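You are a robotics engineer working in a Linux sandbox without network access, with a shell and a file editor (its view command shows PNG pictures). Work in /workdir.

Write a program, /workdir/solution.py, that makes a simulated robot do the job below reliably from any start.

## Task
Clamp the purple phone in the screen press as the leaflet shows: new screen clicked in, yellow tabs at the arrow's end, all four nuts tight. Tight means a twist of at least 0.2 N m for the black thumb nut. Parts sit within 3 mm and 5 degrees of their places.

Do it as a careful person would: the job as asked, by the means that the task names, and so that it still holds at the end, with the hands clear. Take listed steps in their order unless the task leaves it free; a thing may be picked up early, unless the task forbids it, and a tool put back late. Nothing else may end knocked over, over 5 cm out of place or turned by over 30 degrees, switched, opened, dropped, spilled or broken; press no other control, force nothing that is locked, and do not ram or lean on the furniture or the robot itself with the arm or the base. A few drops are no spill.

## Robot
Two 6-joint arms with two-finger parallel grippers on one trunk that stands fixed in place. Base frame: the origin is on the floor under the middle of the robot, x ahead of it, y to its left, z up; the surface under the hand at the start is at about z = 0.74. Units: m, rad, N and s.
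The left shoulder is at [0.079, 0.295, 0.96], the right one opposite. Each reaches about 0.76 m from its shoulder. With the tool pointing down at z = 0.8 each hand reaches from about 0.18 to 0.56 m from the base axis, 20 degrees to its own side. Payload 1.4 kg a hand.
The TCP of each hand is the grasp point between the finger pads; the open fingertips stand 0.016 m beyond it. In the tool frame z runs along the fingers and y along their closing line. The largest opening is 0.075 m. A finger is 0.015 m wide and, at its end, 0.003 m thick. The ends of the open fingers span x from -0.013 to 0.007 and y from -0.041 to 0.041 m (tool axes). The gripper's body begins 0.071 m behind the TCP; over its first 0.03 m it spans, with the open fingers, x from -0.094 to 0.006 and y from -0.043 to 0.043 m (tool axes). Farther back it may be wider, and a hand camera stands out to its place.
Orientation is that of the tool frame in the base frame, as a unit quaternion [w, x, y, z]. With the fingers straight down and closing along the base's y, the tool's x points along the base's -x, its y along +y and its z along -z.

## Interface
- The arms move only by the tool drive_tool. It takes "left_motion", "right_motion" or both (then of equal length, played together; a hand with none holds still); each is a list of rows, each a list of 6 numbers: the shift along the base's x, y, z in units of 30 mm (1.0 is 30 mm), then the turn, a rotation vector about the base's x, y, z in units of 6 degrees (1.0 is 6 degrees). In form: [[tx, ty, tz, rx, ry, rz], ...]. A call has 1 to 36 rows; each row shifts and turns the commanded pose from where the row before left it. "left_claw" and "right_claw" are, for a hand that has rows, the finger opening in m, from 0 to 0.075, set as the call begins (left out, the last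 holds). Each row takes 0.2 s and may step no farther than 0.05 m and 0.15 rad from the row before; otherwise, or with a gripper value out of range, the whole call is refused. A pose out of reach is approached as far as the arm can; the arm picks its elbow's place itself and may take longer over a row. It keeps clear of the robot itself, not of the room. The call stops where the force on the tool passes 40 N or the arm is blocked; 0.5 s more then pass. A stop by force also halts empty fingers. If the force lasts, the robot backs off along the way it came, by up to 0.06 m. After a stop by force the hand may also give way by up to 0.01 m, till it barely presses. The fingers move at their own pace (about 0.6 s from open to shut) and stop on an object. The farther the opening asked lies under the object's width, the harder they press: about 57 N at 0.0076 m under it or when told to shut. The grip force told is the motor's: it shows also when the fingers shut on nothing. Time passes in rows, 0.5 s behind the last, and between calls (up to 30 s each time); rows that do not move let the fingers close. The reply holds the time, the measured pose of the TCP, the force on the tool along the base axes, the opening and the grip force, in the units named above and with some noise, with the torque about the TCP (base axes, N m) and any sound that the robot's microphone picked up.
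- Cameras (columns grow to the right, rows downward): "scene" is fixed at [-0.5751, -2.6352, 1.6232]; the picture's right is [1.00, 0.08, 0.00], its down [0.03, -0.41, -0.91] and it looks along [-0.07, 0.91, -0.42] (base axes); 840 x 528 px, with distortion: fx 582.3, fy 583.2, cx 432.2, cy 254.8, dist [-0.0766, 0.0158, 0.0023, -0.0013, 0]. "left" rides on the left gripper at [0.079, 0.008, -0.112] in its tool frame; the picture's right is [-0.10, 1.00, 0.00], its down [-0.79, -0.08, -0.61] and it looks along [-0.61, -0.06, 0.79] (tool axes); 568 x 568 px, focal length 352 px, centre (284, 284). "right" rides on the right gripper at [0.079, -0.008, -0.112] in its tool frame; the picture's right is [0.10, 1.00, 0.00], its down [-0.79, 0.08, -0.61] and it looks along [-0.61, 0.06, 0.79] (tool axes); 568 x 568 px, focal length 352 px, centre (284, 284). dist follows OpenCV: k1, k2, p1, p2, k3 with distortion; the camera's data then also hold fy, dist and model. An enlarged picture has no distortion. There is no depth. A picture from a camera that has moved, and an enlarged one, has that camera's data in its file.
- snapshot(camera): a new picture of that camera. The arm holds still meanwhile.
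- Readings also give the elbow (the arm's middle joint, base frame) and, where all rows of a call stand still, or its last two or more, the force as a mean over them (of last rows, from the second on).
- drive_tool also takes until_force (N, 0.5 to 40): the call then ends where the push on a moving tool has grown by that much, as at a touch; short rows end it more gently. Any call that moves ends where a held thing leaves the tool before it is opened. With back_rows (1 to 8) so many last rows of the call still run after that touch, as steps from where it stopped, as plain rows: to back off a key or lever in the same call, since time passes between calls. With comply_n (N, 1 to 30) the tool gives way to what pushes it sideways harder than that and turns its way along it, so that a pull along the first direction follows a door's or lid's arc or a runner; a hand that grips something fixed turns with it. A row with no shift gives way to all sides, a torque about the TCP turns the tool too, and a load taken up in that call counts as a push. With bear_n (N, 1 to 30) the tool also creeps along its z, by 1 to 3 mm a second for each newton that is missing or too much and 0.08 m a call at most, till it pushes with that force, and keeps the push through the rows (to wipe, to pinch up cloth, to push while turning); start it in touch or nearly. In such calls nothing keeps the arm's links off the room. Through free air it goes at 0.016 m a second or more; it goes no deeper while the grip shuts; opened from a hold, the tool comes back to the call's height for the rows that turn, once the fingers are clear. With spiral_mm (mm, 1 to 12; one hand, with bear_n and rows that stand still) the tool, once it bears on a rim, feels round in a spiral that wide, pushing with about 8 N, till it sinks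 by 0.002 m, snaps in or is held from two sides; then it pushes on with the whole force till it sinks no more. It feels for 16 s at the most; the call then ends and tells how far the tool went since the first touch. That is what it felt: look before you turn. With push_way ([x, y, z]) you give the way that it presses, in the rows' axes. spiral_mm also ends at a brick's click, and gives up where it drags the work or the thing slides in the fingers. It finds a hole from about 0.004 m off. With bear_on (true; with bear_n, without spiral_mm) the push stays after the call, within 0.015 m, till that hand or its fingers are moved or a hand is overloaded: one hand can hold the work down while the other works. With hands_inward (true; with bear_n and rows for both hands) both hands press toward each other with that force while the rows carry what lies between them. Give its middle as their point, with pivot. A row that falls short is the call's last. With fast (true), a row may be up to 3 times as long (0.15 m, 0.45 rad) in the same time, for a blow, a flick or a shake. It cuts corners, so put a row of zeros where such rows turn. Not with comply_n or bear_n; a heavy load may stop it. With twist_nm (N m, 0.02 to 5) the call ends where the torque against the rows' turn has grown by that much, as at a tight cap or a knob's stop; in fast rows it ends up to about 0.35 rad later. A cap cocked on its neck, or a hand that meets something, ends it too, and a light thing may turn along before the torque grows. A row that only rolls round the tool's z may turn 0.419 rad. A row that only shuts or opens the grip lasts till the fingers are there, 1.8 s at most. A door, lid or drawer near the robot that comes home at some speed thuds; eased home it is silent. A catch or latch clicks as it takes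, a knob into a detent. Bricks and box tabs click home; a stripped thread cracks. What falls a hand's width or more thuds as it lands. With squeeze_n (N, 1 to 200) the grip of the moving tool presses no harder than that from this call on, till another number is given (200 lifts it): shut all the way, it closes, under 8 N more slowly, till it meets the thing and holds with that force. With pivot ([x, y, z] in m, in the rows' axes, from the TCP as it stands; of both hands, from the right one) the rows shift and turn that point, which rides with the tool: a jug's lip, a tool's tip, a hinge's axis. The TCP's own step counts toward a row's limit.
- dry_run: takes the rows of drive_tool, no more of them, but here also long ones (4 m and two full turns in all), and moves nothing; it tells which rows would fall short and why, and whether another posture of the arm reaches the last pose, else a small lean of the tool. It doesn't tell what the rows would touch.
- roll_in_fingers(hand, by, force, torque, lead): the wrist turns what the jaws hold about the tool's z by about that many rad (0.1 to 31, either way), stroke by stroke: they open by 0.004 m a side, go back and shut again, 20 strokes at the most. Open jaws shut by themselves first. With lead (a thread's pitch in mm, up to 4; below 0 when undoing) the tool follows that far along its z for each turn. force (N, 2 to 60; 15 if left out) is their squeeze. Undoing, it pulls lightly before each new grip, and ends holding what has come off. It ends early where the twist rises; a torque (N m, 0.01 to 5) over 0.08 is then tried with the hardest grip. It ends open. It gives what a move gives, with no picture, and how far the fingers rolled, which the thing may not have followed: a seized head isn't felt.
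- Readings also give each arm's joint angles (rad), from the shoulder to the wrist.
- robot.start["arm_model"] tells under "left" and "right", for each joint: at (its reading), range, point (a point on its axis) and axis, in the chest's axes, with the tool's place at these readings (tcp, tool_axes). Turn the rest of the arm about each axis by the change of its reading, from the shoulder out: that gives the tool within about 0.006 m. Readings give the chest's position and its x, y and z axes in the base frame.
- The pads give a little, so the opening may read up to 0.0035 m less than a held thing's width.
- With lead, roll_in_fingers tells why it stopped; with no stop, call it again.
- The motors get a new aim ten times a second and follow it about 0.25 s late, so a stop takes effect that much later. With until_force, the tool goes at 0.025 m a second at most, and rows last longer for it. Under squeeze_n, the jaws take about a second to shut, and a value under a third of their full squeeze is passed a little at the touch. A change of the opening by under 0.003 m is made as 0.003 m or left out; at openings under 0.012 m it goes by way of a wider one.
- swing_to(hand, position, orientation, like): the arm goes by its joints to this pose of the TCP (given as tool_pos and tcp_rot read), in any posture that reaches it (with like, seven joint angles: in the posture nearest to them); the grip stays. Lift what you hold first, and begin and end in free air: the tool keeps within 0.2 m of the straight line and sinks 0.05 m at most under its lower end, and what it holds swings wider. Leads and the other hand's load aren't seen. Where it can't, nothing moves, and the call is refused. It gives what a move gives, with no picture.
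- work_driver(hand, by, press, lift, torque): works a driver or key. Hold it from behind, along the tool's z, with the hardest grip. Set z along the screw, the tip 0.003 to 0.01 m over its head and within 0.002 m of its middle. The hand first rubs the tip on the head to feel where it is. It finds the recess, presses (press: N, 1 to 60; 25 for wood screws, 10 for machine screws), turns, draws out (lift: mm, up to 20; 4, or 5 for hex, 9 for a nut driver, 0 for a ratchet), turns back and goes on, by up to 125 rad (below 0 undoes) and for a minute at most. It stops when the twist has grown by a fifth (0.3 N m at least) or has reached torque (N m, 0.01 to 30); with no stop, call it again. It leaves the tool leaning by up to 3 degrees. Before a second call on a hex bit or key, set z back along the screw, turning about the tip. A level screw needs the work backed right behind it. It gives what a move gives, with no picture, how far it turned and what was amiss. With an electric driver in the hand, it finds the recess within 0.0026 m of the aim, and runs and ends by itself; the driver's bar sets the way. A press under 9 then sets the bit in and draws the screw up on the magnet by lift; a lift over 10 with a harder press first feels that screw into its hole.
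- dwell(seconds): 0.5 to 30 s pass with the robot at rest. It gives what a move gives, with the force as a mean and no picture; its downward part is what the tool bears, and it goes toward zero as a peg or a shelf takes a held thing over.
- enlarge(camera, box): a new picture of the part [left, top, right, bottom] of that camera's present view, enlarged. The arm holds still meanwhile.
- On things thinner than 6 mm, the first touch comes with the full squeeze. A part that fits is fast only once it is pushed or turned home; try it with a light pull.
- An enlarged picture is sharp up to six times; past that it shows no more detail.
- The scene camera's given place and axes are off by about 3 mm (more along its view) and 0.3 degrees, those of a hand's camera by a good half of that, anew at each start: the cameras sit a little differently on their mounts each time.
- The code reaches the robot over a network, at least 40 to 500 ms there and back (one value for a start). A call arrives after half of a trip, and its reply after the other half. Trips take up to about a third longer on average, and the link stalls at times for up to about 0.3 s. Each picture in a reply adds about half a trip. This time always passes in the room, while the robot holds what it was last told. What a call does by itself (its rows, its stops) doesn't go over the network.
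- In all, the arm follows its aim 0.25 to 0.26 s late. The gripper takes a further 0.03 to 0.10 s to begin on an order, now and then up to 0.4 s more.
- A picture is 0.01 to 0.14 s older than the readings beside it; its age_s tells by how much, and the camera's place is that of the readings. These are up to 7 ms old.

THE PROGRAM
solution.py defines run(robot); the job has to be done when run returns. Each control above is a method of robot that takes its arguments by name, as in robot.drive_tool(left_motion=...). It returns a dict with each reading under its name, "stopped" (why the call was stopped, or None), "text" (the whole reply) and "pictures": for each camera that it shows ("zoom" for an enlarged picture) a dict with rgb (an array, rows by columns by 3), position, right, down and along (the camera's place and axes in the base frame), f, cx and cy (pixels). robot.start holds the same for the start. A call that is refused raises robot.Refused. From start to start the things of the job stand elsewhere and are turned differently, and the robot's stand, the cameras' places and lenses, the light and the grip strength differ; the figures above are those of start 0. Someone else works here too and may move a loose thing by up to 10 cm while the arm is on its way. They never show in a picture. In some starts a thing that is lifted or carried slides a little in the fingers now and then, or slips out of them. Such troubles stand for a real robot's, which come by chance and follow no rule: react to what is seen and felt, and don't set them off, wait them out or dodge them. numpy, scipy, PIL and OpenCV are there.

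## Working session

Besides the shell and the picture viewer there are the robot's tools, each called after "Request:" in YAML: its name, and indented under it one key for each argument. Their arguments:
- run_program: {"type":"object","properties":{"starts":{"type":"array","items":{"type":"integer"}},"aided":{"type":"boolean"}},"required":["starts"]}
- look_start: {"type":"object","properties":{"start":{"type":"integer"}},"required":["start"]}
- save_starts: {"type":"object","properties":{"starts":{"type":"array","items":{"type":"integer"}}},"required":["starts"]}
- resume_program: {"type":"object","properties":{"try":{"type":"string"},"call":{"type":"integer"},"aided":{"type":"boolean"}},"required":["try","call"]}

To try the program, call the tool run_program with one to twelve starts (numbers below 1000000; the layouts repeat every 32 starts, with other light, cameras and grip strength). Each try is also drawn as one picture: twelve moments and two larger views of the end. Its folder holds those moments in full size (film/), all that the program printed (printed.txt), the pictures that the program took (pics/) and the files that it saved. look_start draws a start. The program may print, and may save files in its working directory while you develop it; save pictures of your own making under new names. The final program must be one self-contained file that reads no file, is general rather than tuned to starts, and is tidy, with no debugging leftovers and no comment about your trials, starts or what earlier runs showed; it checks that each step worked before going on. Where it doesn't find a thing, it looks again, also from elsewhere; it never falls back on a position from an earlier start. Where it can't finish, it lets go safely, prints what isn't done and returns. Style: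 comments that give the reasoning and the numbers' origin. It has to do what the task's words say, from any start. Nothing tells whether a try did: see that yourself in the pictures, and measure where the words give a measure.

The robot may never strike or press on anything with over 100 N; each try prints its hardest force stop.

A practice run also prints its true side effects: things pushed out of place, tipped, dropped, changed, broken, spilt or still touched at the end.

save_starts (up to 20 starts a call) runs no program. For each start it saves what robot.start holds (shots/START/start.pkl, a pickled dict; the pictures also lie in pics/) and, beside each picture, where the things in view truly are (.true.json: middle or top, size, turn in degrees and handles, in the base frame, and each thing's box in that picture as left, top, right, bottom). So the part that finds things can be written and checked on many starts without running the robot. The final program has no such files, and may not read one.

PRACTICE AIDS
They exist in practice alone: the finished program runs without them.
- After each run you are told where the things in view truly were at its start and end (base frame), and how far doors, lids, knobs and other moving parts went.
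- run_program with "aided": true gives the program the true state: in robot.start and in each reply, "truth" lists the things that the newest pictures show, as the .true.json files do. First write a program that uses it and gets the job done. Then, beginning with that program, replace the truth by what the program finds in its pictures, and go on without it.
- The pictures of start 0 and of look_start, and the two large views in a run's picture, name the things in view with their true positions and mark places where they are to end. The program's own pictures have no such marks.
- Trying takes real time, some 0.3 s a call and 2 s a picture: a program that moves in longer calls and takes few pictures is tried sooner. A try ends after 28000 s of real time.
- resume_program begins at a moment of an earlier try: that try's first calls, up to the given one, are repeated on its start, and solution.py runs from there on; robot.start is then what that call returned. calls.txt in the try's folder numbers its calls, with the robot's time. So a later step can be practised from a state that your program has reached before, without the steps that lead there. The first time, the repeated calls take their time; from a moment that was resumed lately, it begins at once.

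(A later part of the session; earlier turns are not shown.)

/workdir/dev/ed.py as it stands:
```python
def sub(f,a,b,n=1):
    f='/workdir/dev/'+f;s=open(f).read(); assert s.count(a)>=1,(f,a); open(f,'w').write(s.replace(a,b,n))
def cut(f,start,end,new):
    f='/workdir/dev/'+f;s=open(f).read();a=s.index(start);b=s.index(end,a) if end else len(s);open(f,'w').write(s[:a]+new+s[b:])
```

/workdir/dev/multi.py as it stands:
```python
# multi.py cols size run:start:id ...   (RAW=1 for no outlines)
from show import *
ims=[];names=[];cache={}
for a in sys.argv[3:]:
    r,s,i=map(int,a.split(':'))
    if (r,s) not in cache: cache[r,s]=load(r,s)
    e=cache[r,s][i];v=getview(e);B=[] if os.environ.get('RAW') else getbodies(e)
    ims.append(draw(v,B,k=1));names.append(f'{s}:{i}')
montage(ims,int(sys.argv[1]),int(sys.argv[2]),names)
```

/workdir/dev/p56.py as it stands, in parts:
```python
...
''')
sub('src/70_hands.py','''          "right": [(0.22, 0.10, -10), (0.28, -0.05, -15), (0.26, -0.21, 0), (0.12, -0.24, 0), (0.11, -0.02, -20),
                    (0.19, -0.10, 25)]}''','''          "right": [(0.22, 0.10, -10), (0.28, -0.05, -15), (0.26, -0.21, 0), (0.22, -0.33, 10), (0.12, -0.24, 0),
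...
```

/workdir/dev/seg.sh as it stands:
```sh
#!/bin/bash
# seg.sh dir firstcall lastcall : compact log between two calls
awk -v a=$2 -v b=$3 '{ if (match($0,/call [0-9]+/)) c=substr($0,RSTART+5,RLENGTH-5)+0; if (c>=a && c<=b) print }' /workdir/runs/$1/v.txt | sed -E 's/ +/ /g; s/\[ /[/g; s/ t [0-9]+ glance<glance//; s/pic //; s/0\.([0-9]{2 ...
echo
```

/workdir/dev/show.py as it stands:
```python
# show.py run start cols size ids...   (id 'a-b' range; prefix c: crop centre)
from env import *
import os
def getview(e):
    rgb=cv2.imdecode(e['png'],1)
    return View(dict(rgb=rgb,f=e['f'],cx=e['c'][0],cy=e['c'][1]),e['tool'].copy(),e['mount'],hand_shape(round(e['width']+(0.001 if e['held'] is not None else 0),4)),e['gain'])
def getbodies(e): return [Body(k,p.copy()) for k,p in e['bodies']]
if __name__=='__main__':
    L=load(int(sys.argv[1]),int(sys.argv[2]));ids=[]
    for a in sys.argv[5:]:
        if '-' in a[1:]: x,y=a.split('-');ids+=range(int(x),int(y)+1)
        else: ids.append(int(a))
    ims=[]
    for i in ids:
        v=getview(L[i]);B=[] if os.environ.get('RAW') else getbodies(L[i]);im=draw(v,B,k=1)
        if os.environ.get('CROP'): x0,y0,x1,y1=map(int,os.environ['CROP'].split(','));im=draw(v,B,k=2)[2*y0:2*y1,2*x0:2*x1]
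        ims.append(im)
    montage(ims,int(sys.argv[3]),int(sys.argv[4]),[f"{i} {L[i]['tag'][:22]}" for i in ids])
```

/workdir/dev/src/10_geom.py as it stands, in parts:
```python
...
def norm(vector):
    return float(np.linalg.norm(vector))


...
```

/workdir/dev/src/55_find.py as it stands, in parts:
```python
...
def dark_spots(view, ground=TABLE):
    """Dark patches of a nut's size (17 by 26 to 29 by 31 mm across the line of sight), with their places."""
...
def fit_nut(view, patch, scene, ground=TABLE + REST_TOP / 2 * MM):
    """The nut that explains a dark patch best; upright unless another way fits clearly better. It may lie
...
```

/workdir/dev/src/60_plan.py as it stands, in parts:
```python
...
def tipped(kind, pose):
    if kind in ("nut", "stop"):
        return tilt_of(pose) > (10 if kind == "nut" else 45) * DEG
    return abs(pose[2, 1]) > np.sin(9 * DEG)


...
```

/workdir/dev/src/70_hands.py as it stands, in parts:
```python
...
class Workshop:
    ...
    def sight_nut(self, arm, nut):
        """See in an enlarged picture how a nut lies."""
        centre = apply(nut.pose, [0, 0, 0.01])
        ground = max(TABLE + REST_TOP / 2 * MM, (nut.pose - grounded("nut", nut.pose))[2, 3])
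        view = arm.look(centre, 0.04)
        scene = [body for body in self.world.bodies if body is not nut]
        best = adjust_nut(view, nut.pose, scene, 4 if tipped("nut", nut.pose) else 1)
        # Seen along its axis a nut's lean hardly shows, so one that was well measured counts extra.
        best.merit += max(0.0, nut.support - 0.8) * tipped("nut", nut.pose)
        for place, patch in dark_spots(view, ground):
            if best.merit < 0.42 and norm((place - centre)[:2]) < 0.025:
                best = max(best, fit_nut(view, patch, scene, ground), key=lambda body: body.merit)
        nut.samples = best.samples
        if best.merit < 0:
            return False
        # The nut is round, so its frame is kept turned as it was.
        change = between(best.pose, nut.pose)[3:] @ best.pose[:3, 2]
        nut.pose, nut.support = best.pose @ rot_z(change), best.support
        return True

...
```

```bash
cd /workdir/dev; python3 - <<'E'
from ed import *
sub('src/70_hands.py','''        best.merit += max(0.0, nut.support - 0.8) * tipped("nut", nut.pose)
        for place, patch in dark_spots(view, ground):
            if best.merit < 0.42 and norm((place - centre)[:2]) < 0.025:
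                best = max(best, fit_nut(view, patch, scene, ground), key=lambda body: body.merit)
''','''        least = best.merit + max(0.0, nut.support - 0.8) * tipped("nut", nut.pose)
        for place, patch in dark_spots(view, ground):
            if least < 0.42 and norm((place - centre)[:2]) < 0.025:
                other = fit_nut(view, patch, scene, ground)
                if other.merit > least:
                    best, least = other, other.merit
''')
E
./seg.sh 064_start14 174 280 420
```

```text
 [56 call 174]; tool [-0.5 -0.7 -0.8 0. 0.1 -0.1] base:.80 pad:.96 bar:.97 stop:.55 stop:.96 plate:.92; misfit pad [1.1 0.1] [-0.7 0.4 0. 0.1 -0.1 0.3]; sits pad True .96; == saved pad at call 174; misfit plate [290.4 -26.4] [83.8 -212.3 -26.8 0.2 -0.5 -77.2]; misfit plate [331.2 -26.7] [83.8 -212.3 -26.8 0.1 0. 102.8]; plan plate left 2.0 yaw 180 pitch 30 lean 0 tip [0. 0. 4.] to [472.1 278.4 778.7]
[57 call 176]; caught up plate [0.8 2.9 0. 0. 0. -0.2]; tool [0.3 1.9 -0.8 0.2 0. 0.1] bar:.96 bar:.97 plate:.76; settle left [0.4 -0.4 -0.8 0.1 0.1 -0. ] F [-2.3 0.8 -1.2]
[58 call 181]; tool [0.3 0.1 0.3 0.1 -0.1 -0. ] bar:.97 bar:1.00 plate:.67; settle left [0. -0.1 -0.7 -0.1 0. 0.1] F [-5.6 2.2 -0.8]; grip left 0.0 -> 0.0565 54.7 F [-7.6 2.3 0.9]
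[59 call 187]; tool [0.3 1.3 -1.2 0.1 0. 0.1] bar:.94 bar:.99 held .68 [4.8 2.9 -9.5 0.4 0.1 -0. ]; take plate True
[60 call 190]; tool [-1.3 -0.8 -0.5 0.1 0.2 -0.2] base:.64 pad:1.00 bar:1.00 stop:.55 held .58 [0. 0. 0. -0. -0. -0.]; settle left [0.7 -0.1 0.2 0.1 -0.2 -0.1] F [-0.2 0.2 0.6]
[61 call 194]; tool [0.1 0.8 -0.6 0. -0. 0.2] base:.78 bar:1.00 held .61 [0. 0. 0. -0. -0. 0.]; misfit plate [1.5 -0.2] [0.5 1. -0.4 0.1 -0.2 0.4]; settle left [0. -0.1 -0.2 0.1 -0.1 0. ] F [-2.8 -0.2 0.8]
[62 call 197]; tool [-0.1 0. -0.1 -0. -0. 0. ] base:.76 bar:1.00 held .60 [0. 0. 0. -0. -0. 0.]; misfit plate [0.3 -0.1] [-0.2 0. -0.3 0.1 -0.1 0.1]; bear 3 {} z 795.4 F [1.8 0.9 3.4] t 484
[63 call 199]; tool [0.3 -0.4 -0.1 -0. -0.1 -0.1] base:.77 held .57 [0. 0. 0. 0. -0. 0.]; misfit plate [5.5 7.9] [5.3 -1. 6.3 -0.1 -1.4 -0.1]; bear 4 {} z 794.9 F [-3. -1.1 5.4] t 490
[64 call 201]; tool [0. -0.6 0.4 0.1 -0. -0.1] base:.76 pad:.80 bar:1.00 stop:.51 held .67 [-6.6 -0.4 5.1 0.3 1.9 0.2]; misfit plate [11.7 5.8] [11. -2.5 5.5 -0.1 -0.3 -0.8]; misfit plate [11.7 5.8] [11. -2.5 5.5 -0.1 -0.3 -0.8]
[65 call 206]; tool [-0.8 -0.1 -1.1 -0. 0.2 -0. ] base:.76 pad:.86 bar:1.00 held .65 [0. -0. 0. 0. -0. -0.]; settle left [0.3 0.1 1. 0.2 0.1 0. ] F [-1.1 0.1 -1.2]
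[66 call 209]; tool [-0.4 0.3 -0.4 0.1 0.1 0. ] base:.68 bar:1.00 stop:.66 held .64 [-0. -0. 0. 0. 0. 0.]; misfit plate [0.5 0.8] [-0.3 0.3 0.5 0.3 0.2 0. ]; bear 3 {} z 795.0 F [-1.1 -0.2 2.3] t 513
[67 call 211]; tool [-0.2 -0.4 0.1 0. 0. -0.1] base:.73 pad:.89 bar:1.00 stop:.67 held .83 [-4.2 -2.4 7.3 -0.5 -0.8 -0.4]; misfit plate [11.9 3.3] [10.6 -4.1 1.5 -0. -1.6 0.8]; put True; grip left 0.064 -> 0.0645 0.1 F [-0.2 -0.2 0.3]
[68 call 214]; tool [-0.2 -0.2 -0.9 -0. 0.1 -0. ] base:.84 bar:1.00 stop:.76 plate:.51; misfit plate [3.3 3.2] [-1.2 -1.9 1.3 -0. -1.6 0.7]; sits plate True .51; == saved plate at call 214; misfit bar [325.7 -36.6] [-26.5 -209.6 -37.1 -0.4 -0.6 -167.6]; misfit bar [214.3 -36.8] [-26.5 -209.6 -37.1 0.3 -0.1 12.4]; plan bar left 0.0 yaw 180 pitch -0 lean 0 tip [0. 0. 1.5] to [508.3 272.1 788.7]
[69 call 216]; tool [0.6 -0.8 1.5 -0.2 -0.2 -0.1] bar:.93 bar:.90; settle left [-0.1 0.4 -0. -0. -0.1 -0.3] F [2. -0.2 0.7]
[70 call 219]; tool [0.2 0. 0.1 -0. -0. 0. ] bar:.91 bar:.89; settle left [-0.3 -0.6 -0.3 -0.1 -0. -0.1] F [5.2 -2.9 -0.7]; grip left 0.0 -> 0.0194 32.5 F [-1.8 0.8 1. ]
[71 call 224]; tool [0.2 -0.3 0.2 -0. -0. -0. ] bar:.89 held .88 [1.4 -0. -0. -0. 1.1 0.2]; take bar True
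[72 call 227]; tool [0.5 -0.4 0.4 -0.1 -0.1 -0. ] base:.84 phone:.92 stop:.96 stop:.79 plate:.60 held .85 [-0. 0. 0. 0. -0. 0.]; settle left [0.3 0.2 0.1 0.1 -0.1 -0.1] F [-4.2 -0.2 -0.7]
[73 call 231]; tool [0.3 0.4 -0. -0. -0.1 0.1] base:.93 phone:.95 stop:.96 stop:.78 plate:.61 held .83 [-0. 0. 0. -0. 0. -0.]; misfit bar [1.1 0.3] [0.5 0.9 0.1 0.1 -0.2 0.2]; settle left [-0.3 -0. -1. 0.1 0.1 -0. ] F [-2.2 0.6 -0.7]
[74 call 234]; tool [0.4 -0.4 -0.2 -0. -0.1 -0. ] base:.94 phone:.91 stop:.97 stop:.76 plate:.65 held .79 [0. -0. 0. -0. -0. -0.]; misfit bar [0.6 -1.2] [0.1 -0.5 -1.2 0. 0. -0.2]; bear 3 {} z 825.6 F [2.7 0.9 5.5] t 577
[75 call 236]; tool [0.3 0.1 0.6 -0. -0.1 0. ] base:.94 phone:.94 stop:.93 stop:.79 plate:.68 held .84 [-0. 0. 0. -0. 0. -0.]; misfit bar [1.8 21.3] [-0.1 -1.8 20.5 -0.8 -0.2 -0.1]; bear 3 {} z 825.4 F [-6.4 0.1 5. ] t 582
[76 call 238]; tool [0.2 -0.8 0.7 -0.1 -0.1 -0.1] base:.93 phone:1.00 stop:.96 stop:.78 plate:.68 held .81 [0. 0. 0. -0. 0. 0.]; misfit bar [1.9 21.5] [-1.2 -1. 20.5 -1. 0.4 -0.4]; bear 4 {} z 807.6 F [2.9 0.5 7.2] t 590
[77 call 240]; tool [0.2 -0.1 -0.1 -0.1 -0. -0. ] base:.84 phone:.99 stop:.92 stop:.74 plate:.58 held .86 [-0. -0. -0. -0. -0. 0.]; misfit bar [2.1 3.1] [0.5 1.8 2. -1. 0.4 -0.3]; bear 4 {} z 807.2 F [-4.8 1.4 4.2] t 596
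[78 call 242]; tool [0.4 0.8 0.5 -0. -0.1 0.1] base:.89 phone:.97 stop:.94 stop:.76 plate:.62 held .79 [-0. -0. -0. -0. -0. 0.]; misfit bar [1.3 2.9] [0.6 0.9 2.1 -0.9 -0.1 0.1]; put True; grip left 0.0268 -> 0.0264 0.1 F [0.5 0. 0.2]
[79 call 245]; tool [0.4 0.3 -0.9 -0. -0. 0. ] base:.80 phone:.79 bar:.99 stop:.95 stop:.72 plate:.70; misfit bar [1.2 0. ] [0.5 1. -0.1 -0.2 -0. -0. ]; sits bar True .99; misfit bar [340.5 -36.7] [-11.1 -225.9 -37. -0.3 -0.5 -167.3]; misfit bar [229.2 -36.7] [-11.1 -225.9 -37. 0.2 -0.2 12.7]; plan bar left 0.0 yaw 180 pitch -0 lean 0 tip [0. 0. 1.5] to [437.5 285.3 789. ]
[80 call 247]; tool [0.5 -0.4 1.1 -0.1 -0.1 -0. ] bar:.92; settle left [-0.1 -0.5 -1.1 -0.4 0.1 -0.2] F [-2. 1.7 -0.1]
[81 call 250]; tool [0.4 -0. 0.2 -0.1 -0.1 0. ] bar:.92; settle left [0. 0.2 -1. 0.2 0. 0.1] F [2.1 -2.3 0.6]; grip left 0.0 -> 0.0194 32.3 F [0.3 0.7 -0.4]
[82 call 255]; tool [0. 0. 0. 0. 0. 0.] held .86 [0.5 -0.1 -0.2 0. 0.6 -0. ]; take bar True
[83 call 259]; tool [0.3 -0.8 -0.1 0. -0.1 -0.1] base:.88 bar:.95 stop:.96 stop:.60 held .78 [-0. -0. -0. 0. -0. -0.]; settle left [0.1 -0.1 -0.1 0.1 0. -0.1] F [-2.4 0.9 -0.3]
[84 call 263]; tool [0.3 0.6 -0.4 0.1 -0. 0.1] base:.86 phone:.91 bar:.95 stop:.92 held .75 [-0. -0. -0. -0. -0. -0.]; misfit bar [1.1 -0.4] [0.6 0.8 -0.5 0.1 -0. 0.1]; settle left [0. -0. 0.2 0. -0.1 0.1] F [-1.5 -0.2 -0.4]
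[85 call 265]; tool [0.2 -0.6 -0.1 -0. -0. -0.1] base:.91 phone:1.00 bar:.93 stop:.93 held .74 [-0. -0. 0. -0. 0. -0.]; misfit bar [1. 0.2] [0.3 -0.9 0.1 0. -0.1 0. ]; settle left [0.1 0.2 -0.6 -0.1 -0.1 0.1] F [0. 0.9 -0.4]
[86 call 268]; tool [0. 0.2 -0.3 0. 0. 0. ] base:.88 phone:.99 bar:.95 stop:.94 held .75 [-0. -0. 0. -0. 0. -0.]; misfit bar [0.5 -0.8] [0.2 0.4 -0.9 -0.1 -0.1 0.1]; bear 3 {} z 811.1 F [0.4 1.5 1. ] t 670
[87 call 270]; tool [0. 0.3 -0. 0. -0. 0. ] base:.89 phone:.96 bar:.93 stop:.95 held .95 [-0.6 -0. 1.3 -0. -1. 0.1]; misfit bar [1.5 5.5] [-0.3 1.4 4.5 1.1 0. 0.1]; bear 3 {} z 804.9 F [0.7 1.9 5. ] t 675
[88 call 272]; tool [0.4 0.7 0.5 0.1 -0.1 0.1] base:.90 phone:.90 bar:.93 stop:.92 held .90 [-0. -0. -0. -0. -0. 0.]; misfit bar [1.5 0.1] [1. 1.1 -1.2 1.2 -0.3 -0. ]; put True; grip left 0.0268 -> 0.0262 0.1 F [-1.6 0.8 4.1]
[89 call 275]; tool [0. -0. -0.9 0. 0. -0. ] base:.89 phone:.66 bar:.97 bar:.97 stop:.96; misfit bar [1.1 -2. ] [0.6 0.8 -2.2 -0.2 0.2 0. ]; sits bar True .97; == saved bar at call 275; misfit nut [200.4 -64. ] [-123.5 -157.8 -64. -0.4 -0.5 -169. ]; misfit nut [200.4 -64. ] [-123.5 -157.8 -64. 0.5 0.4 176. ]; misfit nut [200.4 -64. ] [-123.5 -157.8 -64. 0.5 0.3 161. ]; misfit nut [200.4 -64. ] [-123.5 -157.8 -64. 0.5
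[90 call 278]; tool [0.1 0.6 0.1 -0. 0. 0.1] base:.89 bar:1.00 bar:.86 stop:.81 plate:.52
[91 call 279 t 688 sight_nut<f]; == FAILED in nut 279 y.index], entry, self.base); ~~~~~~~~~~^^^^^^^^^^^^^^^^^^^^^^^^^^^^^^^^^^^^^^^^^^^^^^^^^^^^^^^^^^^^^^^^^^^^^^^^^^^^^; File "solution.py", line 1988, in carry; if not self.take(arm, body, way.grasp):; ~~~~~~~~~^^^^^^^^^^^^^^^^^^^^^^; File "solution.py", line 2402, in f; r = orig(self, *a, **k); File "solution.py", line 1792, in take; if not self.sight(arm, body, do
```

```bash
cd /workdir/dev; cat src/30_vision.py src/50_world.py
```

```text
# ---------------------------------------------------------------- fitting shapes to a picture

def nominal_mount(hand):
    """The hand camera in the tool frame (x right, y down, z along its view), from the robot's data."""
    s = SIDE[hand]
    mount = shift(0.079, 0.0078 * s, -0.1123)
    mount[:3, :3] = Rotation.from_matrix([[-0.0973 * s, -0.7870, -0.6092],
                                          [0.9953, -0.0769 * s, -0.0595 * s],
                                          [0.0, -0.6120, 0.7908]]).as_matrix()
    return mount


def soft(x):
    return 0.5 + 0.5 * np.tanh(x)


def membership(rgb, colour):
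    """How far (0 to 1) white-balanced pixels have the colour; ratios, so that shade doesn't count."""
    r, g, b = rgb[..., 0], rgb[..., 1], rgb[..., 2]
    level = np.maximum(np.maximum(r, g), b) + 12
    if colour == "blue":
        return soft(((b - np.maximum(r, 0.5 * (r + g))) / level - 0.25) / 0.15) * soft((b - g) / level / 0.1 + 0.5)
    if colour == "red":
        return soft(((r - np.maximum(g, b)) / level - 0.25) / 0.15)
    if colour == "yellow":
        return soft(((np.minimum(r, g) - b) / level - 0.27) / 0.12)
    if colour == "unpurple":
        return -membership(rgb, "purple")
    if colour == "purple":
        return soft(((np.minimum(r, b) - g) / level - 0.06) / 0.06)
    green = soft(((g - 0.5 * (r + b)) / level - 0.09) / 0.06) * soft((g - r) / level / 0.05 - 1)
    if colour == "green":
        return green
    if colour == "grey":
        return 1 - green
    if colour == "steel":
        return np.log(rgb.min(-1) + 8) / 1.5
    brightness = np.log(rgb.mean(-1) + 8) / 1.5
    if colour == "tab":
        # Glare on the glass bleaches the yellow, but leaves it lighter than the black round it.
        return brightness + membership(rgb, "yellow")
    if colour == "silver":
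        # The plate is a few per cent bluer than the white rests.
        return brightness + 4 * np.clip((b - g) / level, -0.1, 0.07)
    return -brightness


class Body:
    """A shape at a pose."""

    def __init__(self, kind, pose, pieces=None):
        self.kind, self.pose = kind, pose
        self.pieces = pieces or SHAPES[kind]
        self.support = 0.0   # share of the visible outline that the last fit found
        self.samples = 0
        self.ends_known = kind not in TWO_WAY
        self.on = None       # the body that it is seated on

    @property
    def merit(self):
        """Above zero where the last fit found the body: half of its outline, and enough of that."""
        return self.support - 0.5 if self.samples >= 12 else -1.0


class View:
    """One hand-camera picture, with the tool pose it is believed to be taken from."""

    def __init__(self, picture, tool, mount, fingers, gain=(1.0, 1.0, 1.0)):
        self.rgb = picture["rgb"].astype(np.float32) * np.float32(gain)
        self.f = picture["f"]
        self.centre = np.array([picture["cx"], picture["cy"]]) - 0.5
        self.size = np.array(self.rgb.shape[1::-1])
        self.tool, self.mount, self.fingers = tool, mount, fingers[:-1]

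    @property
    def camera(self):
        return self.tool @ self.mount

    def project(self, points):
        local = apply(inv(self.camera), points)
        return self.centre + self.f * local[..., :2] / np.maximum(local[..., 2:], 0.005)

    def rays(self, pixels):
        local = np.concatenate([(pixels - self.centre) / self.f, np.ones_like(pixels[..., :1])], -1)
        return local @ self.camera[:3, :3].T

    def on_level(self, pixels, z):
        rays, eye = self.rays(np.asarray(pixels, float)), self.camera[:3, 3]
        return eye + rays * ((z - eye[2]) / np.minimum(rays[..., 2:], -1e-3))

    def sees(self, pixels, border=0):
        return np.all((pixels >= border) & (pixels < self.size - 1 - border), axis=-1)

    def silhouette(self, pieces, pose):
        mask = np.zeros(self.rgb.shape[:2], np.uint8)
        for piece in pieces:
            if not piece.mark:
                hull = cv2.convexHull(np.clip(self.project(apply(pose, piece.points)), -9e3, 9e3).astype(np.float32))
                cv2.fillConvexPoly(mask, (hull * 8).astype(np.int32), 1, shift=3)
        return mask


def ray_entry(planes, eye, rays, margin=0.0):
    """Where (in units of the rays) they enter a convex solid, or infinity where they miss it."""
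    along = rays @ planes[:, :3].T
    along = np.where(np.abs(along) < 1e-12, 1e-12, along)
    t = -(planes[:, :3] @ eye + planes[:, 3] - margin) / along
    enter, leave = np.where(along < 0, t, -9e9).max(1), np.where(along > 0, t, 9e9).min(1)
    return np.where((enter < leave) & (leave > 0), enter, np.inf)


def outline(view, body, scene, spacing=5.0):
    """Points (body frame) on the body's visible outlines, their outward picture normals and pieces."""
    eye = view.camera[:3, 3]
    points, normals, owners = [], [], []
    for index, piece in enumerate(body.pieces):
        world = apply(body.pose, piece.points)
        if piece.colour is None or apply(inv(view.camera), world)[:, 2].min() < 0.02:
            continue
        # Seen slantwise a mark is only a few pixels wide; the plate's large top lasts longer.
        sight = eye - world.mean(0)
        if piece.mark and piece.mark * sight @ body.pose[:3, 2] < (0.08 if body.kind == "plate" else 0.2) * norm(sight):
            continue
        pixels = view.project(world)
        order = cv2.convexHull(pixels.astype(np.float32), returnPoints=False)[:, 0]
        order = np.r_[order, order[0]]
        sides = np.diff(pixels[order], axis=0)
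        lengths = np.maximum(np.hypot(*sides.T), 1e-6)
        ends = np.r_[0, np.cumsum(lengths)]
        at = np.arange(0.5, ends[-1] / spacing) * spacing
        side = np.clip(np.searchsorted(ends, at) - 1, 0, len(sides) - 1)
        part = ((at - ends[side]) / lengths[side])[:, None]
        points.append(piece.points[order[side]] * (1 - part) + piece.points[order[side + 1]] * part)
        normals.append(sides[side][:, ::-1] * [1, -1] / lengths[side, None])
        owners.append(np.full(len(at), index))
    if not points:
        return np.zeros((0, 3)), np.zeros((0, 2)), np.zeros(0, int)
    points, normals, owners = np.vstack(points), np.vstack(normals), np.concatenate(owners)
    world = apply(body.pose, points)
    pixels = view.project(world)
    keep = view.sees(pixels, 4)
    points, normals, owners, world, pixels = (a[keep] for a in (points, normals, owners, world, pixels))
    colours = np.array([piece.colour or "" for piece in body.pieces])[owners]
    solid = np.array([not piece.mark for piece in body.pieces])[owners]
    beside = view.rays(pixels + 2 * normals)
    keep = np.ones(len(points), bool)
    others = [other for other in scene if other is not body]
    if body.kind != "fingers":
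        others.append(Body("fingers", view.tool, view.fingers))
    for other in [body] + others:
        back = inv(other.pose)
        local_eye, sight, past = apply(back, eye), (world - eye) @ back[:3, :3].T, beside @ back[:3, :3].T
        # Things that are known less exactly than the body's own pieces hide a little more.
        margin = 0.0 if other is body else 0.8 * MM
        for index, piece in enumerate(other.pieces):
            if piece.mark or not may_overlap(view, other, piece, pixels):
                continue
            foreign = ~((other is body) & (owners == index))
            keep &= ~(foreign & (ray_entry(piece.planes, local_eye, sight, margin) < 0.995))
            alike = foreign & solid & (colours == piece.colour)
            if alike.any():
                keep &= ~(alike & np.isfinite(ray_entry(piece.planes, local_eye, past, margin)))
    return points[keep], normals[keep], owners[keep]


def may_overlap(view, body, piece, pixels):
    if not len(pixels):
        return False
    corners = view.project(apply(body.pose, piece.points))
    return np.all(corners.min(0) < pixels.max(0) + 20) and np.all(corners.max(0) > pixels.min(0) - 20)


def find_edges(view, pixels, normals, colours, reach):
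    """For each outline point, the offset (px) to the edge where its colour ends, and the edge's strength."""
    steps = np.arange(-reach - 4, reach + 4.1, 0.5)
    profile = 0
    for aside in (-1.2, 0, 1.2):
        grid = (pixels + aside * normals[:, ::-1] * [1, -1])[:, None] + steps[:, None] * normals[:, None]
        profile = profile + cv2.remap(view.rgb, grid.astype(np.float32), None, cv2.INTER_LINEAR,
                                      borderMode=cv2.BORDER_REPLICATE) / 3
    inside = np.zeros(profile.shape[:2])
    for colour in set(colours):
        inside[colours == colour] = membership(profile[colours == colour], colour)
    drop = -gaussian_filter1d(inside, 1.6, axis=1, order=1, mode="nearest") * 5
    score = drop * (1 - 0.5 * (steps / reach) ** 2) * (np.abs(steps) <= reach)
    best = np.clip(score.argmax(1), 8, len(steps) - 9)
    rows = np.arange(len(best))[:, None]
    # Ratios shift an edge towards its darker side; the plain colour step close by has no such bias.
    near = best[:, None] + np.arange(-3, 4)
    change = profile[rows[:, 0], best + 4] - profile[rows[:, 0], best - 4]
    slope = np.einsum("nkc,nc->nk", gaussian_filter1d(profile, 1.4, axis=1, order=1)[rows, near], change)
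    peak = np.clip(slope.argmax(1), 1, 5)
    left, mid, right = (slope[rows[:, 0], peak + k] for k in (-1, 0, 1))
    fine = np.clip(0.5 * (left - right) / np.minimum(left - 2 * mid + right, -1e-6), -1, 1)
    return steps[best] + 0.5 * (peak - 3 + fine), drop[rows[:, 0], best]


def measure(view, body, scene, reach):
    points, normals, owners = outline(view, body, scene)
    if len(points) < 6:
        return None
    pixels = view.project(apply(body.pose, points))
    offsets, strength = find_edges(view, pixels, normals, np.array([body.pieces[i].colour for i in owners]), reach)
    return points, normals, pixels + offsets[:, None] * normals, np.clip((strength - 0.03) / 0.08, 0, 1), owners


def residuals(view, body, found):
    """Distances (px) of the outline from the found edges, and how they change with each point's place."""
    points, normals, targets = found[:3]
    world = apply(body.pose, points)
    local = apply(inv(view.camera), world)
    gradient = np.c_[normals, -(normals * local[:, :2]).sum(1) / local[:, 2]] * view.f / local[:, 2:]
    return ((view.project(world) - targets) * normals).sum(1), gradient @ view.camera[:3, :3].T, world


def spread(*sigmas):
    return np.diag(np.concatenate(sigmas) ** 2)


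def fit(view, bodies, covariance, scene=(), reaches=(10, 5, 2.5), guesses=None):
    """Move the bodies and the tool till the outlines lie on the picture's edges.

    covariance is the prior for their steps (the tool's last); the posterior is returned.
    guesses gives some bodies a pose to start the search from."""
    scene = list(bodies) + [other for other in scene if other not in bodies]
    prior, size = np.linalg.inv(covariance), len(covariance)
    first = [body.pose for body in bodies] + [view.tool]
    for body in bodies:
        body.pose = (guesses or {}).get(body, body.pose)
    for reach in reaches:
        found = [measure(view, body, scene, reach) for body in bodies]
        for scale in (0.6 * reach, 0.4 * reach, 0.3 * reach, 0.25 * reach):
            now = [body.pose for body in bodies] + [view.tool]
            matrix = prior.copy()
            vector = -prior @ np.concatenate([between(a, b) for a, b in zip(first, now)])
            for k, (body, edges) in enumerate(zip(bodies, found)):
                if edges is None:
                    continue
                error, gradient, world = residuals(view, body, edges)
                jacobian = np.zeros((len(error), size))
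                jacobian[:, 6 * k:6 * k + 6] = np.c_[gradient, np.cross(world - body.pose[:3, 3], gradient)]
                jacobian[:, -6:] = -np.c_[gradient, np.cross(world - view.tool[:3, 3], gradient)]
                # Neighbouring points share their errors, so each counts as if it were good to 1 px only.
                weight = edges[3] / (1 + (error / scale) ** 2) ** 2 / max(1.0, scale)
                matrix += jacobian.T @ (weight[:, None] * jacobian)
                vector -= jacobian.T @ (weight * error)
            step = np.linalg.solve(matrix, vector).reshape(-1, 6)
            for body, change in zip(bodies, step):
                body.pose = moved(body.pose, change)
            view.tool = moved(view.tool, step[-1])
    for body, edges in zip(bodies, found):
        body.samples, body.support = 0, 0.0
        if edges is not None:
            close = np.abs(residuals(view, body, edges)[0]) < max(1.0, view.f / 700)
            body.samples, body.support = len(close), float(np.mean(close * edges[3]))
    return np.linalg.inv(matrix)


# ---------------------------------------------------------------- the map

FIXED = np.full(6, 1e-6)


def lever(rider, body):
    """The matrix that takes a small step of the body to that of a thing fixed on it."""
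    matrix = np.eye(6)
    matrix[:3, 3:] = np.cross(rider.pose[:3, 3] - body.pose[:3, 3], np.eye(3))
    return matrix


class World:
    """The bodies and both arms' errors, estimated together (a Kalman filter): the same level things,
    seen from many postures, tell how far each arm truly is from its readings."""

    def __init__(self):
        self.bodies = []
        self.slots = {}
        self.covariance = np.zeros((0, 0))

    def enter(self, thing, sigma, on=None):
        """Take a thing in, or forget what was known of it beyond sigma. On another body, it rides with that."""
        if thing not in self.slots:
            self.slots[thing] = np.arange(len(sigma)) + len(self.covariance)
            self.covariance = np.pad(self.covariance, (0, len(sigma)))
        slot = self.slots[thing]
        link = np.zeros((len(slot), len(self.covariance)))
        if on:
            link[:, self.slots[on]] = lever(thing, on)
        self.covariance[slot, :] = link @ self.covariance
        self.covariance[:, slot] = self.covariance @ link.T
        self.covariance[slot, slot] += np.square(sigma)
        if isinstance(thing, Body):
            thing.on = on
            self.bodies += [thing] * (thing not in self.bodies)

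    def blur(self, body, sigma):
        """The body, and what rides on it, may have moved by about sigma."""
        link = np.zeros((len(self.covariance), 6))
        for other in [body] + self.riders(body):
            link[self.slots[other]] = lever(other, body) * sigma
        self.covariance += link @ link.T

    def move(self, body, change):
        for other in [body] + self.riders(body):
            other.pose = change @ other.pose

    def riders(self, body):
        return [other for other in self.bodies if other.on is body]

    def forget(self, arm, kept):
        """A move has shaken the joints' play anew."""
        slot = self.slots[arm][PASSING]
        arm.errors[PASSING] *= kept
        self.covariance[slot, :] *= kept
        self.covariance[:, slot] *= kept
        self.covariance[slot, slot] += (1 - kept ** 2) * ERROR_SIGMA[PASSING] ** 2

    def of_kind(self, kind):
        return [body for body in self.bodies if body.kind == kind]

    def selection(self, arm, bodies):
        """The matrix that takes the filter's state to steps of the bodies and of the tool."""
        matrix = np.zeros((6 * len(bodies) + 6, len(self.covariance)))
        for k, body in enumerate(bodies):
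            matrix[6 * k + np.arange(6), self.slots[body]] = 1
        matrix[-6:, self.slots[arm]] = arm.sensitivity()
        return matrix

    def tool_covariance(self, arm):
        matrix = self.selection(arm, [])
        return matrix @ self.covariance @ matrix.T

    def observe(self, arm, view, bodies, reaches=(10, 5, 2.5), guesses=None):
        """Fit the bodies to a picture just taken and learn from those that are really there."""
        while bodies:
            view.tool = arm.tool
            before = [body.pose for body in bodies] + [view.tool]
            matrix = self.selection(arm, bodies)
            prior = matrix @ self.covariance @ matrix.T + 1e-11 * np.eye(len(matrix))
            posterior = fit(view, bodies, prior, self.bodies, reaches, guesses)
            step = np.concatenate([between(a, b) for a, b in zip(before, [body.pose for body in bodies] + [view.tool])])
            for body, pose in zip(bodies, before):
                body.pose = pose
            worst = min(bodies, key=lambda body: body.merit)
            if worst.merit < 0:
                bodies = [body for body in bodies if body is not worst]
                continue
            gain = np.linalg.solve(prior, matrix @ self.covariance).T
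            self.covariance = self.covariance - gain @ (prior - posterior) @ gain.T
            self.covariance = (self.covariance + self.covariance.T) / 2
            change = gain @ step
            for thing, slot in self.slots.items():
                if isinstance(thing, Arm):
                    thing.errors += change[slot]
                else:
                    thing.pose = moved(thing.pose, change[slot])
            break
        view.tool = arm.tool
        if arm.held:
            arm.held.pose = view.tool @ arm.in_hand
        return bodies
```

```bash
cd /workdir/dev; python3 multi.py 3 520 64:14:58 64:14:59 64:14:62 64:14:64 64:14:67 64:14:68
```

```text
(no output)
```

View /workdir/dev/v.png

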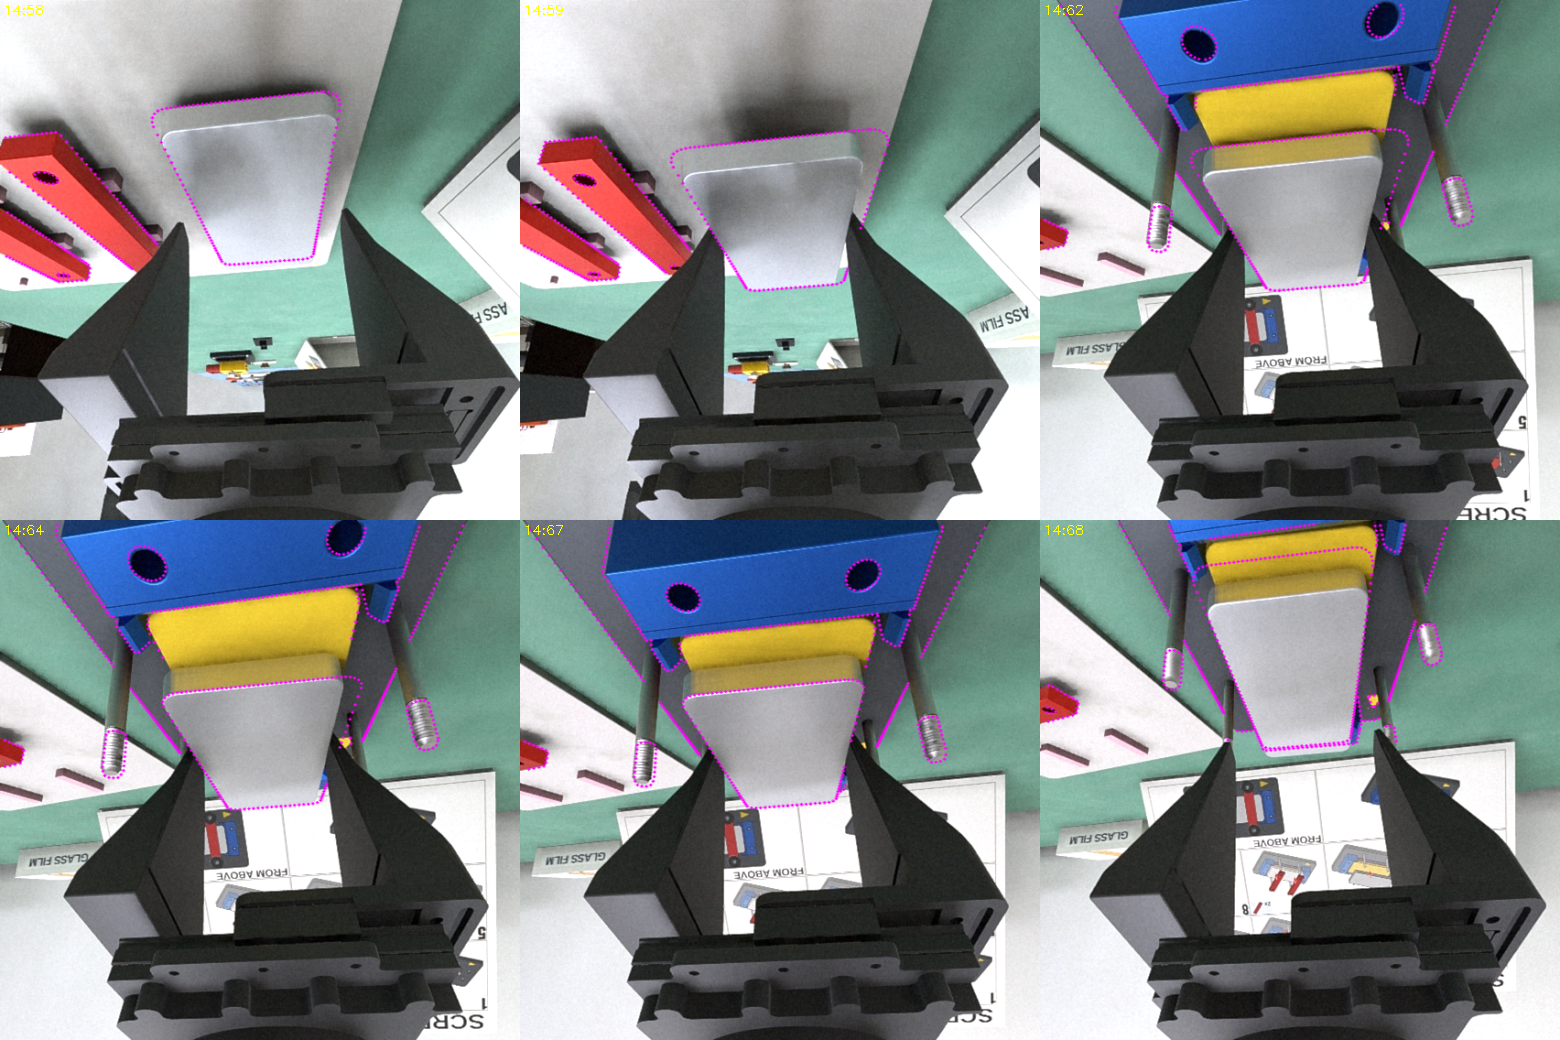

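```bash
cd /workdir/dev; ./seg.sh 064_start31 192 275 330; echo; ./seg.sh 064_start17 220 280 330
```

```text
 [61 call 192]; tool [-0.1 0.7 -0.5 0.1 0. 0. ] pad:.98 base:.82 stop:.95 stop:.70; misfit pad [1.1 1. ] [0.8 -0.4 0.7 -0.2 0.2 -0.2]; sits pad True .98; == saved pad at call 192; misfit plate [404.2 -26.3] [52.2 -269.3 -26.5 0.3 -0.2 -175.3]; misfit plate [277.5 -26.2] [52.2 -269.3 -26.5 0.2 -0.1 4.7]; plan plate left 2.7 yaw 1
[62 call 195]; caught up plate [7. 1.6 0. -0. -0. -0.3]; tool [-3.6 -0.7 -3.7 0.3 0.6 -0.1] bar:.78 bar:.66 plate:.72; settle left [-0.8 0.4 -1.2 0. 0.4 -0.1] F [-5.4 4.1 -0.8]
[63 call 198]; tool [-2. -0.9 -2. 0.2 0.2 -0.1] bar:.78 bar:.73 plate:.58; settle left [-0.2 -0.9 -0.4 -0.2 -0.1 0.1] F [4.3 -1.4 0.1]; grip left 0.0 -> 0.0564 52.1 F [9.3 -4.3 1.9]
[64 call 208]; tool [-3. 2.4 -3.9 0.4 0.7 -0.1] bar:.97 bar:.89 held .61 [3.8 3.2 -11. 0.7 0.4 0.2]; take plate True
[65 call 211]; tool [0.5 -1.3 -0.9 -0.1 -0.1 -0.1] pad:1.00 base:.76 stop:.75 held .49 [0. 0. 0. 0. 0. 0.]; settle left [-0.8 0.3 0.6 0.2 0.4 -0. ] F [-3.9 0.9 -1.5]
[66 call 214]; tool [0.5 0.5 -0.5 -0.1 -0.1 0.2] base:.81 stop:.61 held .54 [0. 0. 0. 0. 0. 0.]; misfit plate [1.4 0.5] [-0.2 1.2 0.2 0.2 0.3 0.2]; settle left [-0.4 0.4 0.5 0.1 0.1 -0. ] F [-2.5 -0.2 -1.4]
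[67 call 216]; tool [-0.1 -0.6 -0.3 -0.1 0. -0. ] base:.81 stop:.61 held .53 [0. 0. 0. 0. 0. 0.]; misfit plate [0.8 0.4] [-0.6 -0.5 0.3 0. 0.2 0. ]; bear 3 {} z 795.1 F [-1. -0.9 3.4] t 457
[68 call 218]; tool [-0.2 -0.3 0.6 0. 0. -0.1] base:.82 stop:.61 held .42 [0. 0. 0. 0. 0. 0.]; misfit plate [2.6 7.9] [-2.2 0.9 6.9 0.8 0.3 -0.3]; bear 4 {} z 795.8 F [-4.8 0.9 4.7] t 462
[69 call 220]; tool [-0.1 0.3 0.2 0. 0. 0. ] base:.81 stop:.60 held .45 [0. 0. 0. 0. 0. 0.]; misfit plate [1.8 8.8] [-1.1 0.9 7.3 1. 1.1 -0.3]; misfit plate [1.8 8.8] [-1.1 0.9 7.3 1. 1.1 -0.3]
[70 call 224]; tool [0.3 -0.7 -0.8 -0.1 -0. -0. ] pad:1.00 base:.77 stop:.67 held .53 [0. 0. 0. 0. 0. 0.]; settle left [-0.5 -0.2 -1.1 -0.3 -0.1 0.1] F [4.7 -3. 4.4]
[71 call 228]; tool [0.1 -0.7 0.3 -0.1 -0. -0. ] base:.81 stop:.59 held .60 [-7.2 0.4 3.2 0.1 -1.6 -0.3]; misfit plate [6.8 1.5] [-0.7 6.6 0. 1.2 -0.3 0.4]; settle left [0.1 -0. -0.2 0.1 0. -0.2] F [3.4 -1.5 3.9]
[72 call 233]; tool [0. 1. 0.2 0.1 -0.1 0.1] base:.77 stop:.60 held .60 [-1.2 0.2 -0.1 -0.5 -1.8 -0.3]; misfit plate [2.8 2.9] [-0.4 2.6 0.6 2. 0.2 0.4]; settle left [-1.2 -0.1 0.1 -0.2 0.3 0.2] F [-2.9 2.1 6.4]
[73 call 242]; tool [0.2 0.4 0.6 0.1 -0.1 -0. ] base:.83 held .63 [-1.7 0.3 -0.6 -0.8 -3.7 -0.3]; misfit plate [2.9 6.2] [-1.3 1.7 2. 3.6 0.7 0.8]; settle left [-2. 0.8 1.6 0.2 0.4 0.1] F [3. -1.1 10.8]
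[74 call 247]; tool [0.3 -0.2 -0.7 0. -0. -0. ] base:.79 held .56 [0.5 0.1 -1.1 0.3 -2.3 0.2]; settle left [0.7 -4.2 2.9 -1.5 0.2 0.3] F [-6. -0.1 11.3]; put False
[75 call 253]; tool [-1.8 3.7 -3.6 0.4 0.6 0.1] bar:.97 bar:.88 held .53 [0. 0. 0. 0. 0. 0.]; call 254 drive_tool  in row 8 (left hand): the force on the tool passed its limit at 47 N (the readings []; settle left [13.4 -8. 12.1 -2. -2.6 0.2] F [4.2 -2.6 -5.1]
[76 call 258]; tool [0.9 2.5 -1.5 0.2 0.1 0.2] bar:.99 bar:.96 held .53 [0. 0. 0. 0. 0. 0.]; settle left [0.4 0.3 -0.4 0.1 -0. 0.1] F [-3.3 1.8 -2.5]
[77 call 263]; tool [-3.8 -1.2 -2.1 0.3 0.5 -0.2] bar:.71 bar:.61 held .68 [0.5 -0.7 0.9 2. 1.9 -0.3]; misfit plate [4.8 -2.1] [-4.1 -0.8 -3.6 1.1 0.8 -0.6]; settle left [-0.1 0.7 0.1 0.1 0. 0.1] F [-6.5 3.9 -1.4]
[78 call 269]; tool [-1.3 1.8 -1.8 0.2 0.4 -0. ] bar:.99 bar:.94 held .66 [1.2 -0.5 0.9 1.2 1.8 0.3]; misfit plate [4.5 -0.1] [-2. 3.3 -3. 2.1 1.4 -0.6]; settle left [-0.4 -0.2 -0.4 0.1 0.1 -0. ] F [6. -3.9 -3.1]
[79 call 272]; tool [1.2 0.5 -1. 0. -0.1 0.1] bar:.98 bar:.97 held .69 [2.6 0.8 -3.1 1.1 1.9 0.6]; misfit plate [4.9 2.9] [1.2 4. 0.4 2. 0.8 -0.8]; settle left [-0. 0.6 -0.4 0.2 0.1 0. ] F [-4. 0.6 -1.6]; 


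 [66 call 221]; caught up base [0.5 2.7 0. 0. -0. -0.5]; tool [-0.7 -1.6 -2.1 -0.4 0.3 -0.1] pad:.82 stop:.90 base:.78 held .90 [0. 0. 0. -0. -0. 0.]; settle right [0.6 -0.2 0.5 -0.1 -0. -0.1] F [-0.4 0. -0.2]
[67 call 228]; caught up base [-1. 1.2 0. -0. 0. 0.2]; tool [-0.2 -0.6 -1.9 -0.2 0.1 -0. ] stop:.77 base:.69 held .91 [0. 0. 0. -0. 0. 0.]; misfit plate [2.7 -1.3] [1.7 -1.7 -1.6 -0.3 0. -0.3]; settle right [0.3 0.6 0.4 0.1 -0.1 -0. ] F [7.7 5.5 -3.4]
[68 call 234]; caught up base [0.7 0.4 0. 0. 0. -0. ]; tool [-0.6 -0.7 -1.9 -0.2 0.2 -0. ] stop:.82 base:.81 held .87 [0. 0. 0. -0. 0. 0.]; misfit plate [0.3 -1.4] [-0.3 0. -1.7 -0.2 0.1 -0.1]; bear 3 {} z 792.3 F [3.2 -1.9 3.5] t 525
[69 call 236]; tool [1.1 -0.2 1.6 0.1 -0.2 -0. ] stop:.76 base:.58 held .88 [0. 0. 0. -0. -0. 0.]; misfit plate [3. 2.4] [1.8 1.9 0.8 1.4 -0.1 0.4]; put True; grip right 0.064 -> 0.0642 0.0 F [-4.4 -4.6 1.8]
[70 call 239]; tool [-0.1 -0.6 -1.6 -0.2 0. -0. ] stop:.94 base:.69 plate:.94; misfit plate [3.5 3. ] [2. 1.8 1.3 1.4 -0.4 0.8]; sits plate False .94; misfit plate [3. 2.3] [1.8 1.7 0.8 1.4 -0.2 0.5]
[71 call 244]; tool [-1.1 -0.6 -0.4 0.1 0.2 -0.2] phone:.93 pad:1.00 stop:.92 stop:.93 base:.85 plate:.84; misfit plate [3.9 6.9] [0.1 3.7 2.8 0.7 -5.7 0.2]; sits plate False .84; plan plate left 0.2 yaw 180 pitch -0 lean 0 tip [5. -0. 1.5] to [502.2 200. 778.4]
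[72 call 246]; caught up plate [4.7 -0.9 0. -0. -0. -0.1]; tool [-1.6 0.5 -0. 0.3 0.3 0. ] stop:.80 stop:1.00 base:.81 plate:.98; settle left [1.4 -0.1 -0.3 -0.4 -0.2 0. ] F [-4.3 1.6 0.5]
[73 call 249]; tool [-1.1 -1.4 0.1 0.1 0.1 -0.2] stop:.89 stop:1.00 base:.87 plate:.94; settle left [-0.1 -0.1 0. -0.1 0.1 0.1] F [2.3 -0.9 1.1]; grip left 0.0 -> 0.0566 46.8 F [0.3 -0.4 0.4]
[74 call 256]; tool [-0.9 0.9 -0.4 0.1 0.2 0.1] stop:.80 base:.77 held .71 [0.5 1.8 -0.6 -0.2 -2.2 0.5]; take plate True
[75 call 260]; tool [-0.2 0.8 0.7 0. 0. 0.1] pad:.70 stop:.84 base:.85 held .83 [0.2 0.4 0.2 -0.1 0.9 -0.5]; settle left [-0.8 -0.2 -0.3 -0. 0. -0. ] F [3.7 -1.3 -2.2]
[76 call 268]; tool [-0.7 0.6 -0.6 0.2 0.1 0. ] pad:.90 stop:.84 stop:.96 base:.82 held .87 [0. -0. 0. -0. 0. 0.]; misfit plate [1.9 -0.7] [-1.7 0.7 -1. 0.2 0.2 -0. ]; settle left [0.3 -0.3 0.3 -0. -0. -0.2] F [3.8 -1. -1.8]
[77 call 273]; tool [-0.3 0.4 -0.1 0.1 0.1 0. ] pad:.79 stop:.78 stop:.96 base:.79 held .87 [0. -0. 0. 0. 0. -0.]; misfit plate [0.5 0.3] [-0.2 0.3 0.2 0. 0. -0.1]; bear 3 {} z 794.9 F [-5.1 1.9 4.3] t 613
[78 call 275]; tool [0. -0.6 0.8 0. -0.1 -0.1] stop:.82 stop:.91 base:.80 held .92 [-0.4 -0.1 0.2 -0. -0.9 0.1]; misfit plate [0.6 1.2] [0.4 0.1 0.2 -0.8 0. -0.1]; put True; grip left 0.064 -> 0.0636 0.0 F [-1.2 1.1 0.8]
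[79 call 278]; tool [0.1 0.4 -0.1 0. -0. 0. ] pad:.68 stop:.89 stop:.97 base:.81 plate:1.00; misfit plate [1.1 0.9] [0.3 -1. 0.9 0. -0. -0.1]; sits plate True 1.0; == saved plate at call 278; misfit bar [351. -35.5] [-26.8 -281.5 -36.1 -0.3 -0.6 -86.2]; misfit bar [354.4 -35.9] [-26.8 -281.5 -36.1 0.3 -0.1 93.8]; plan bar left 1
```

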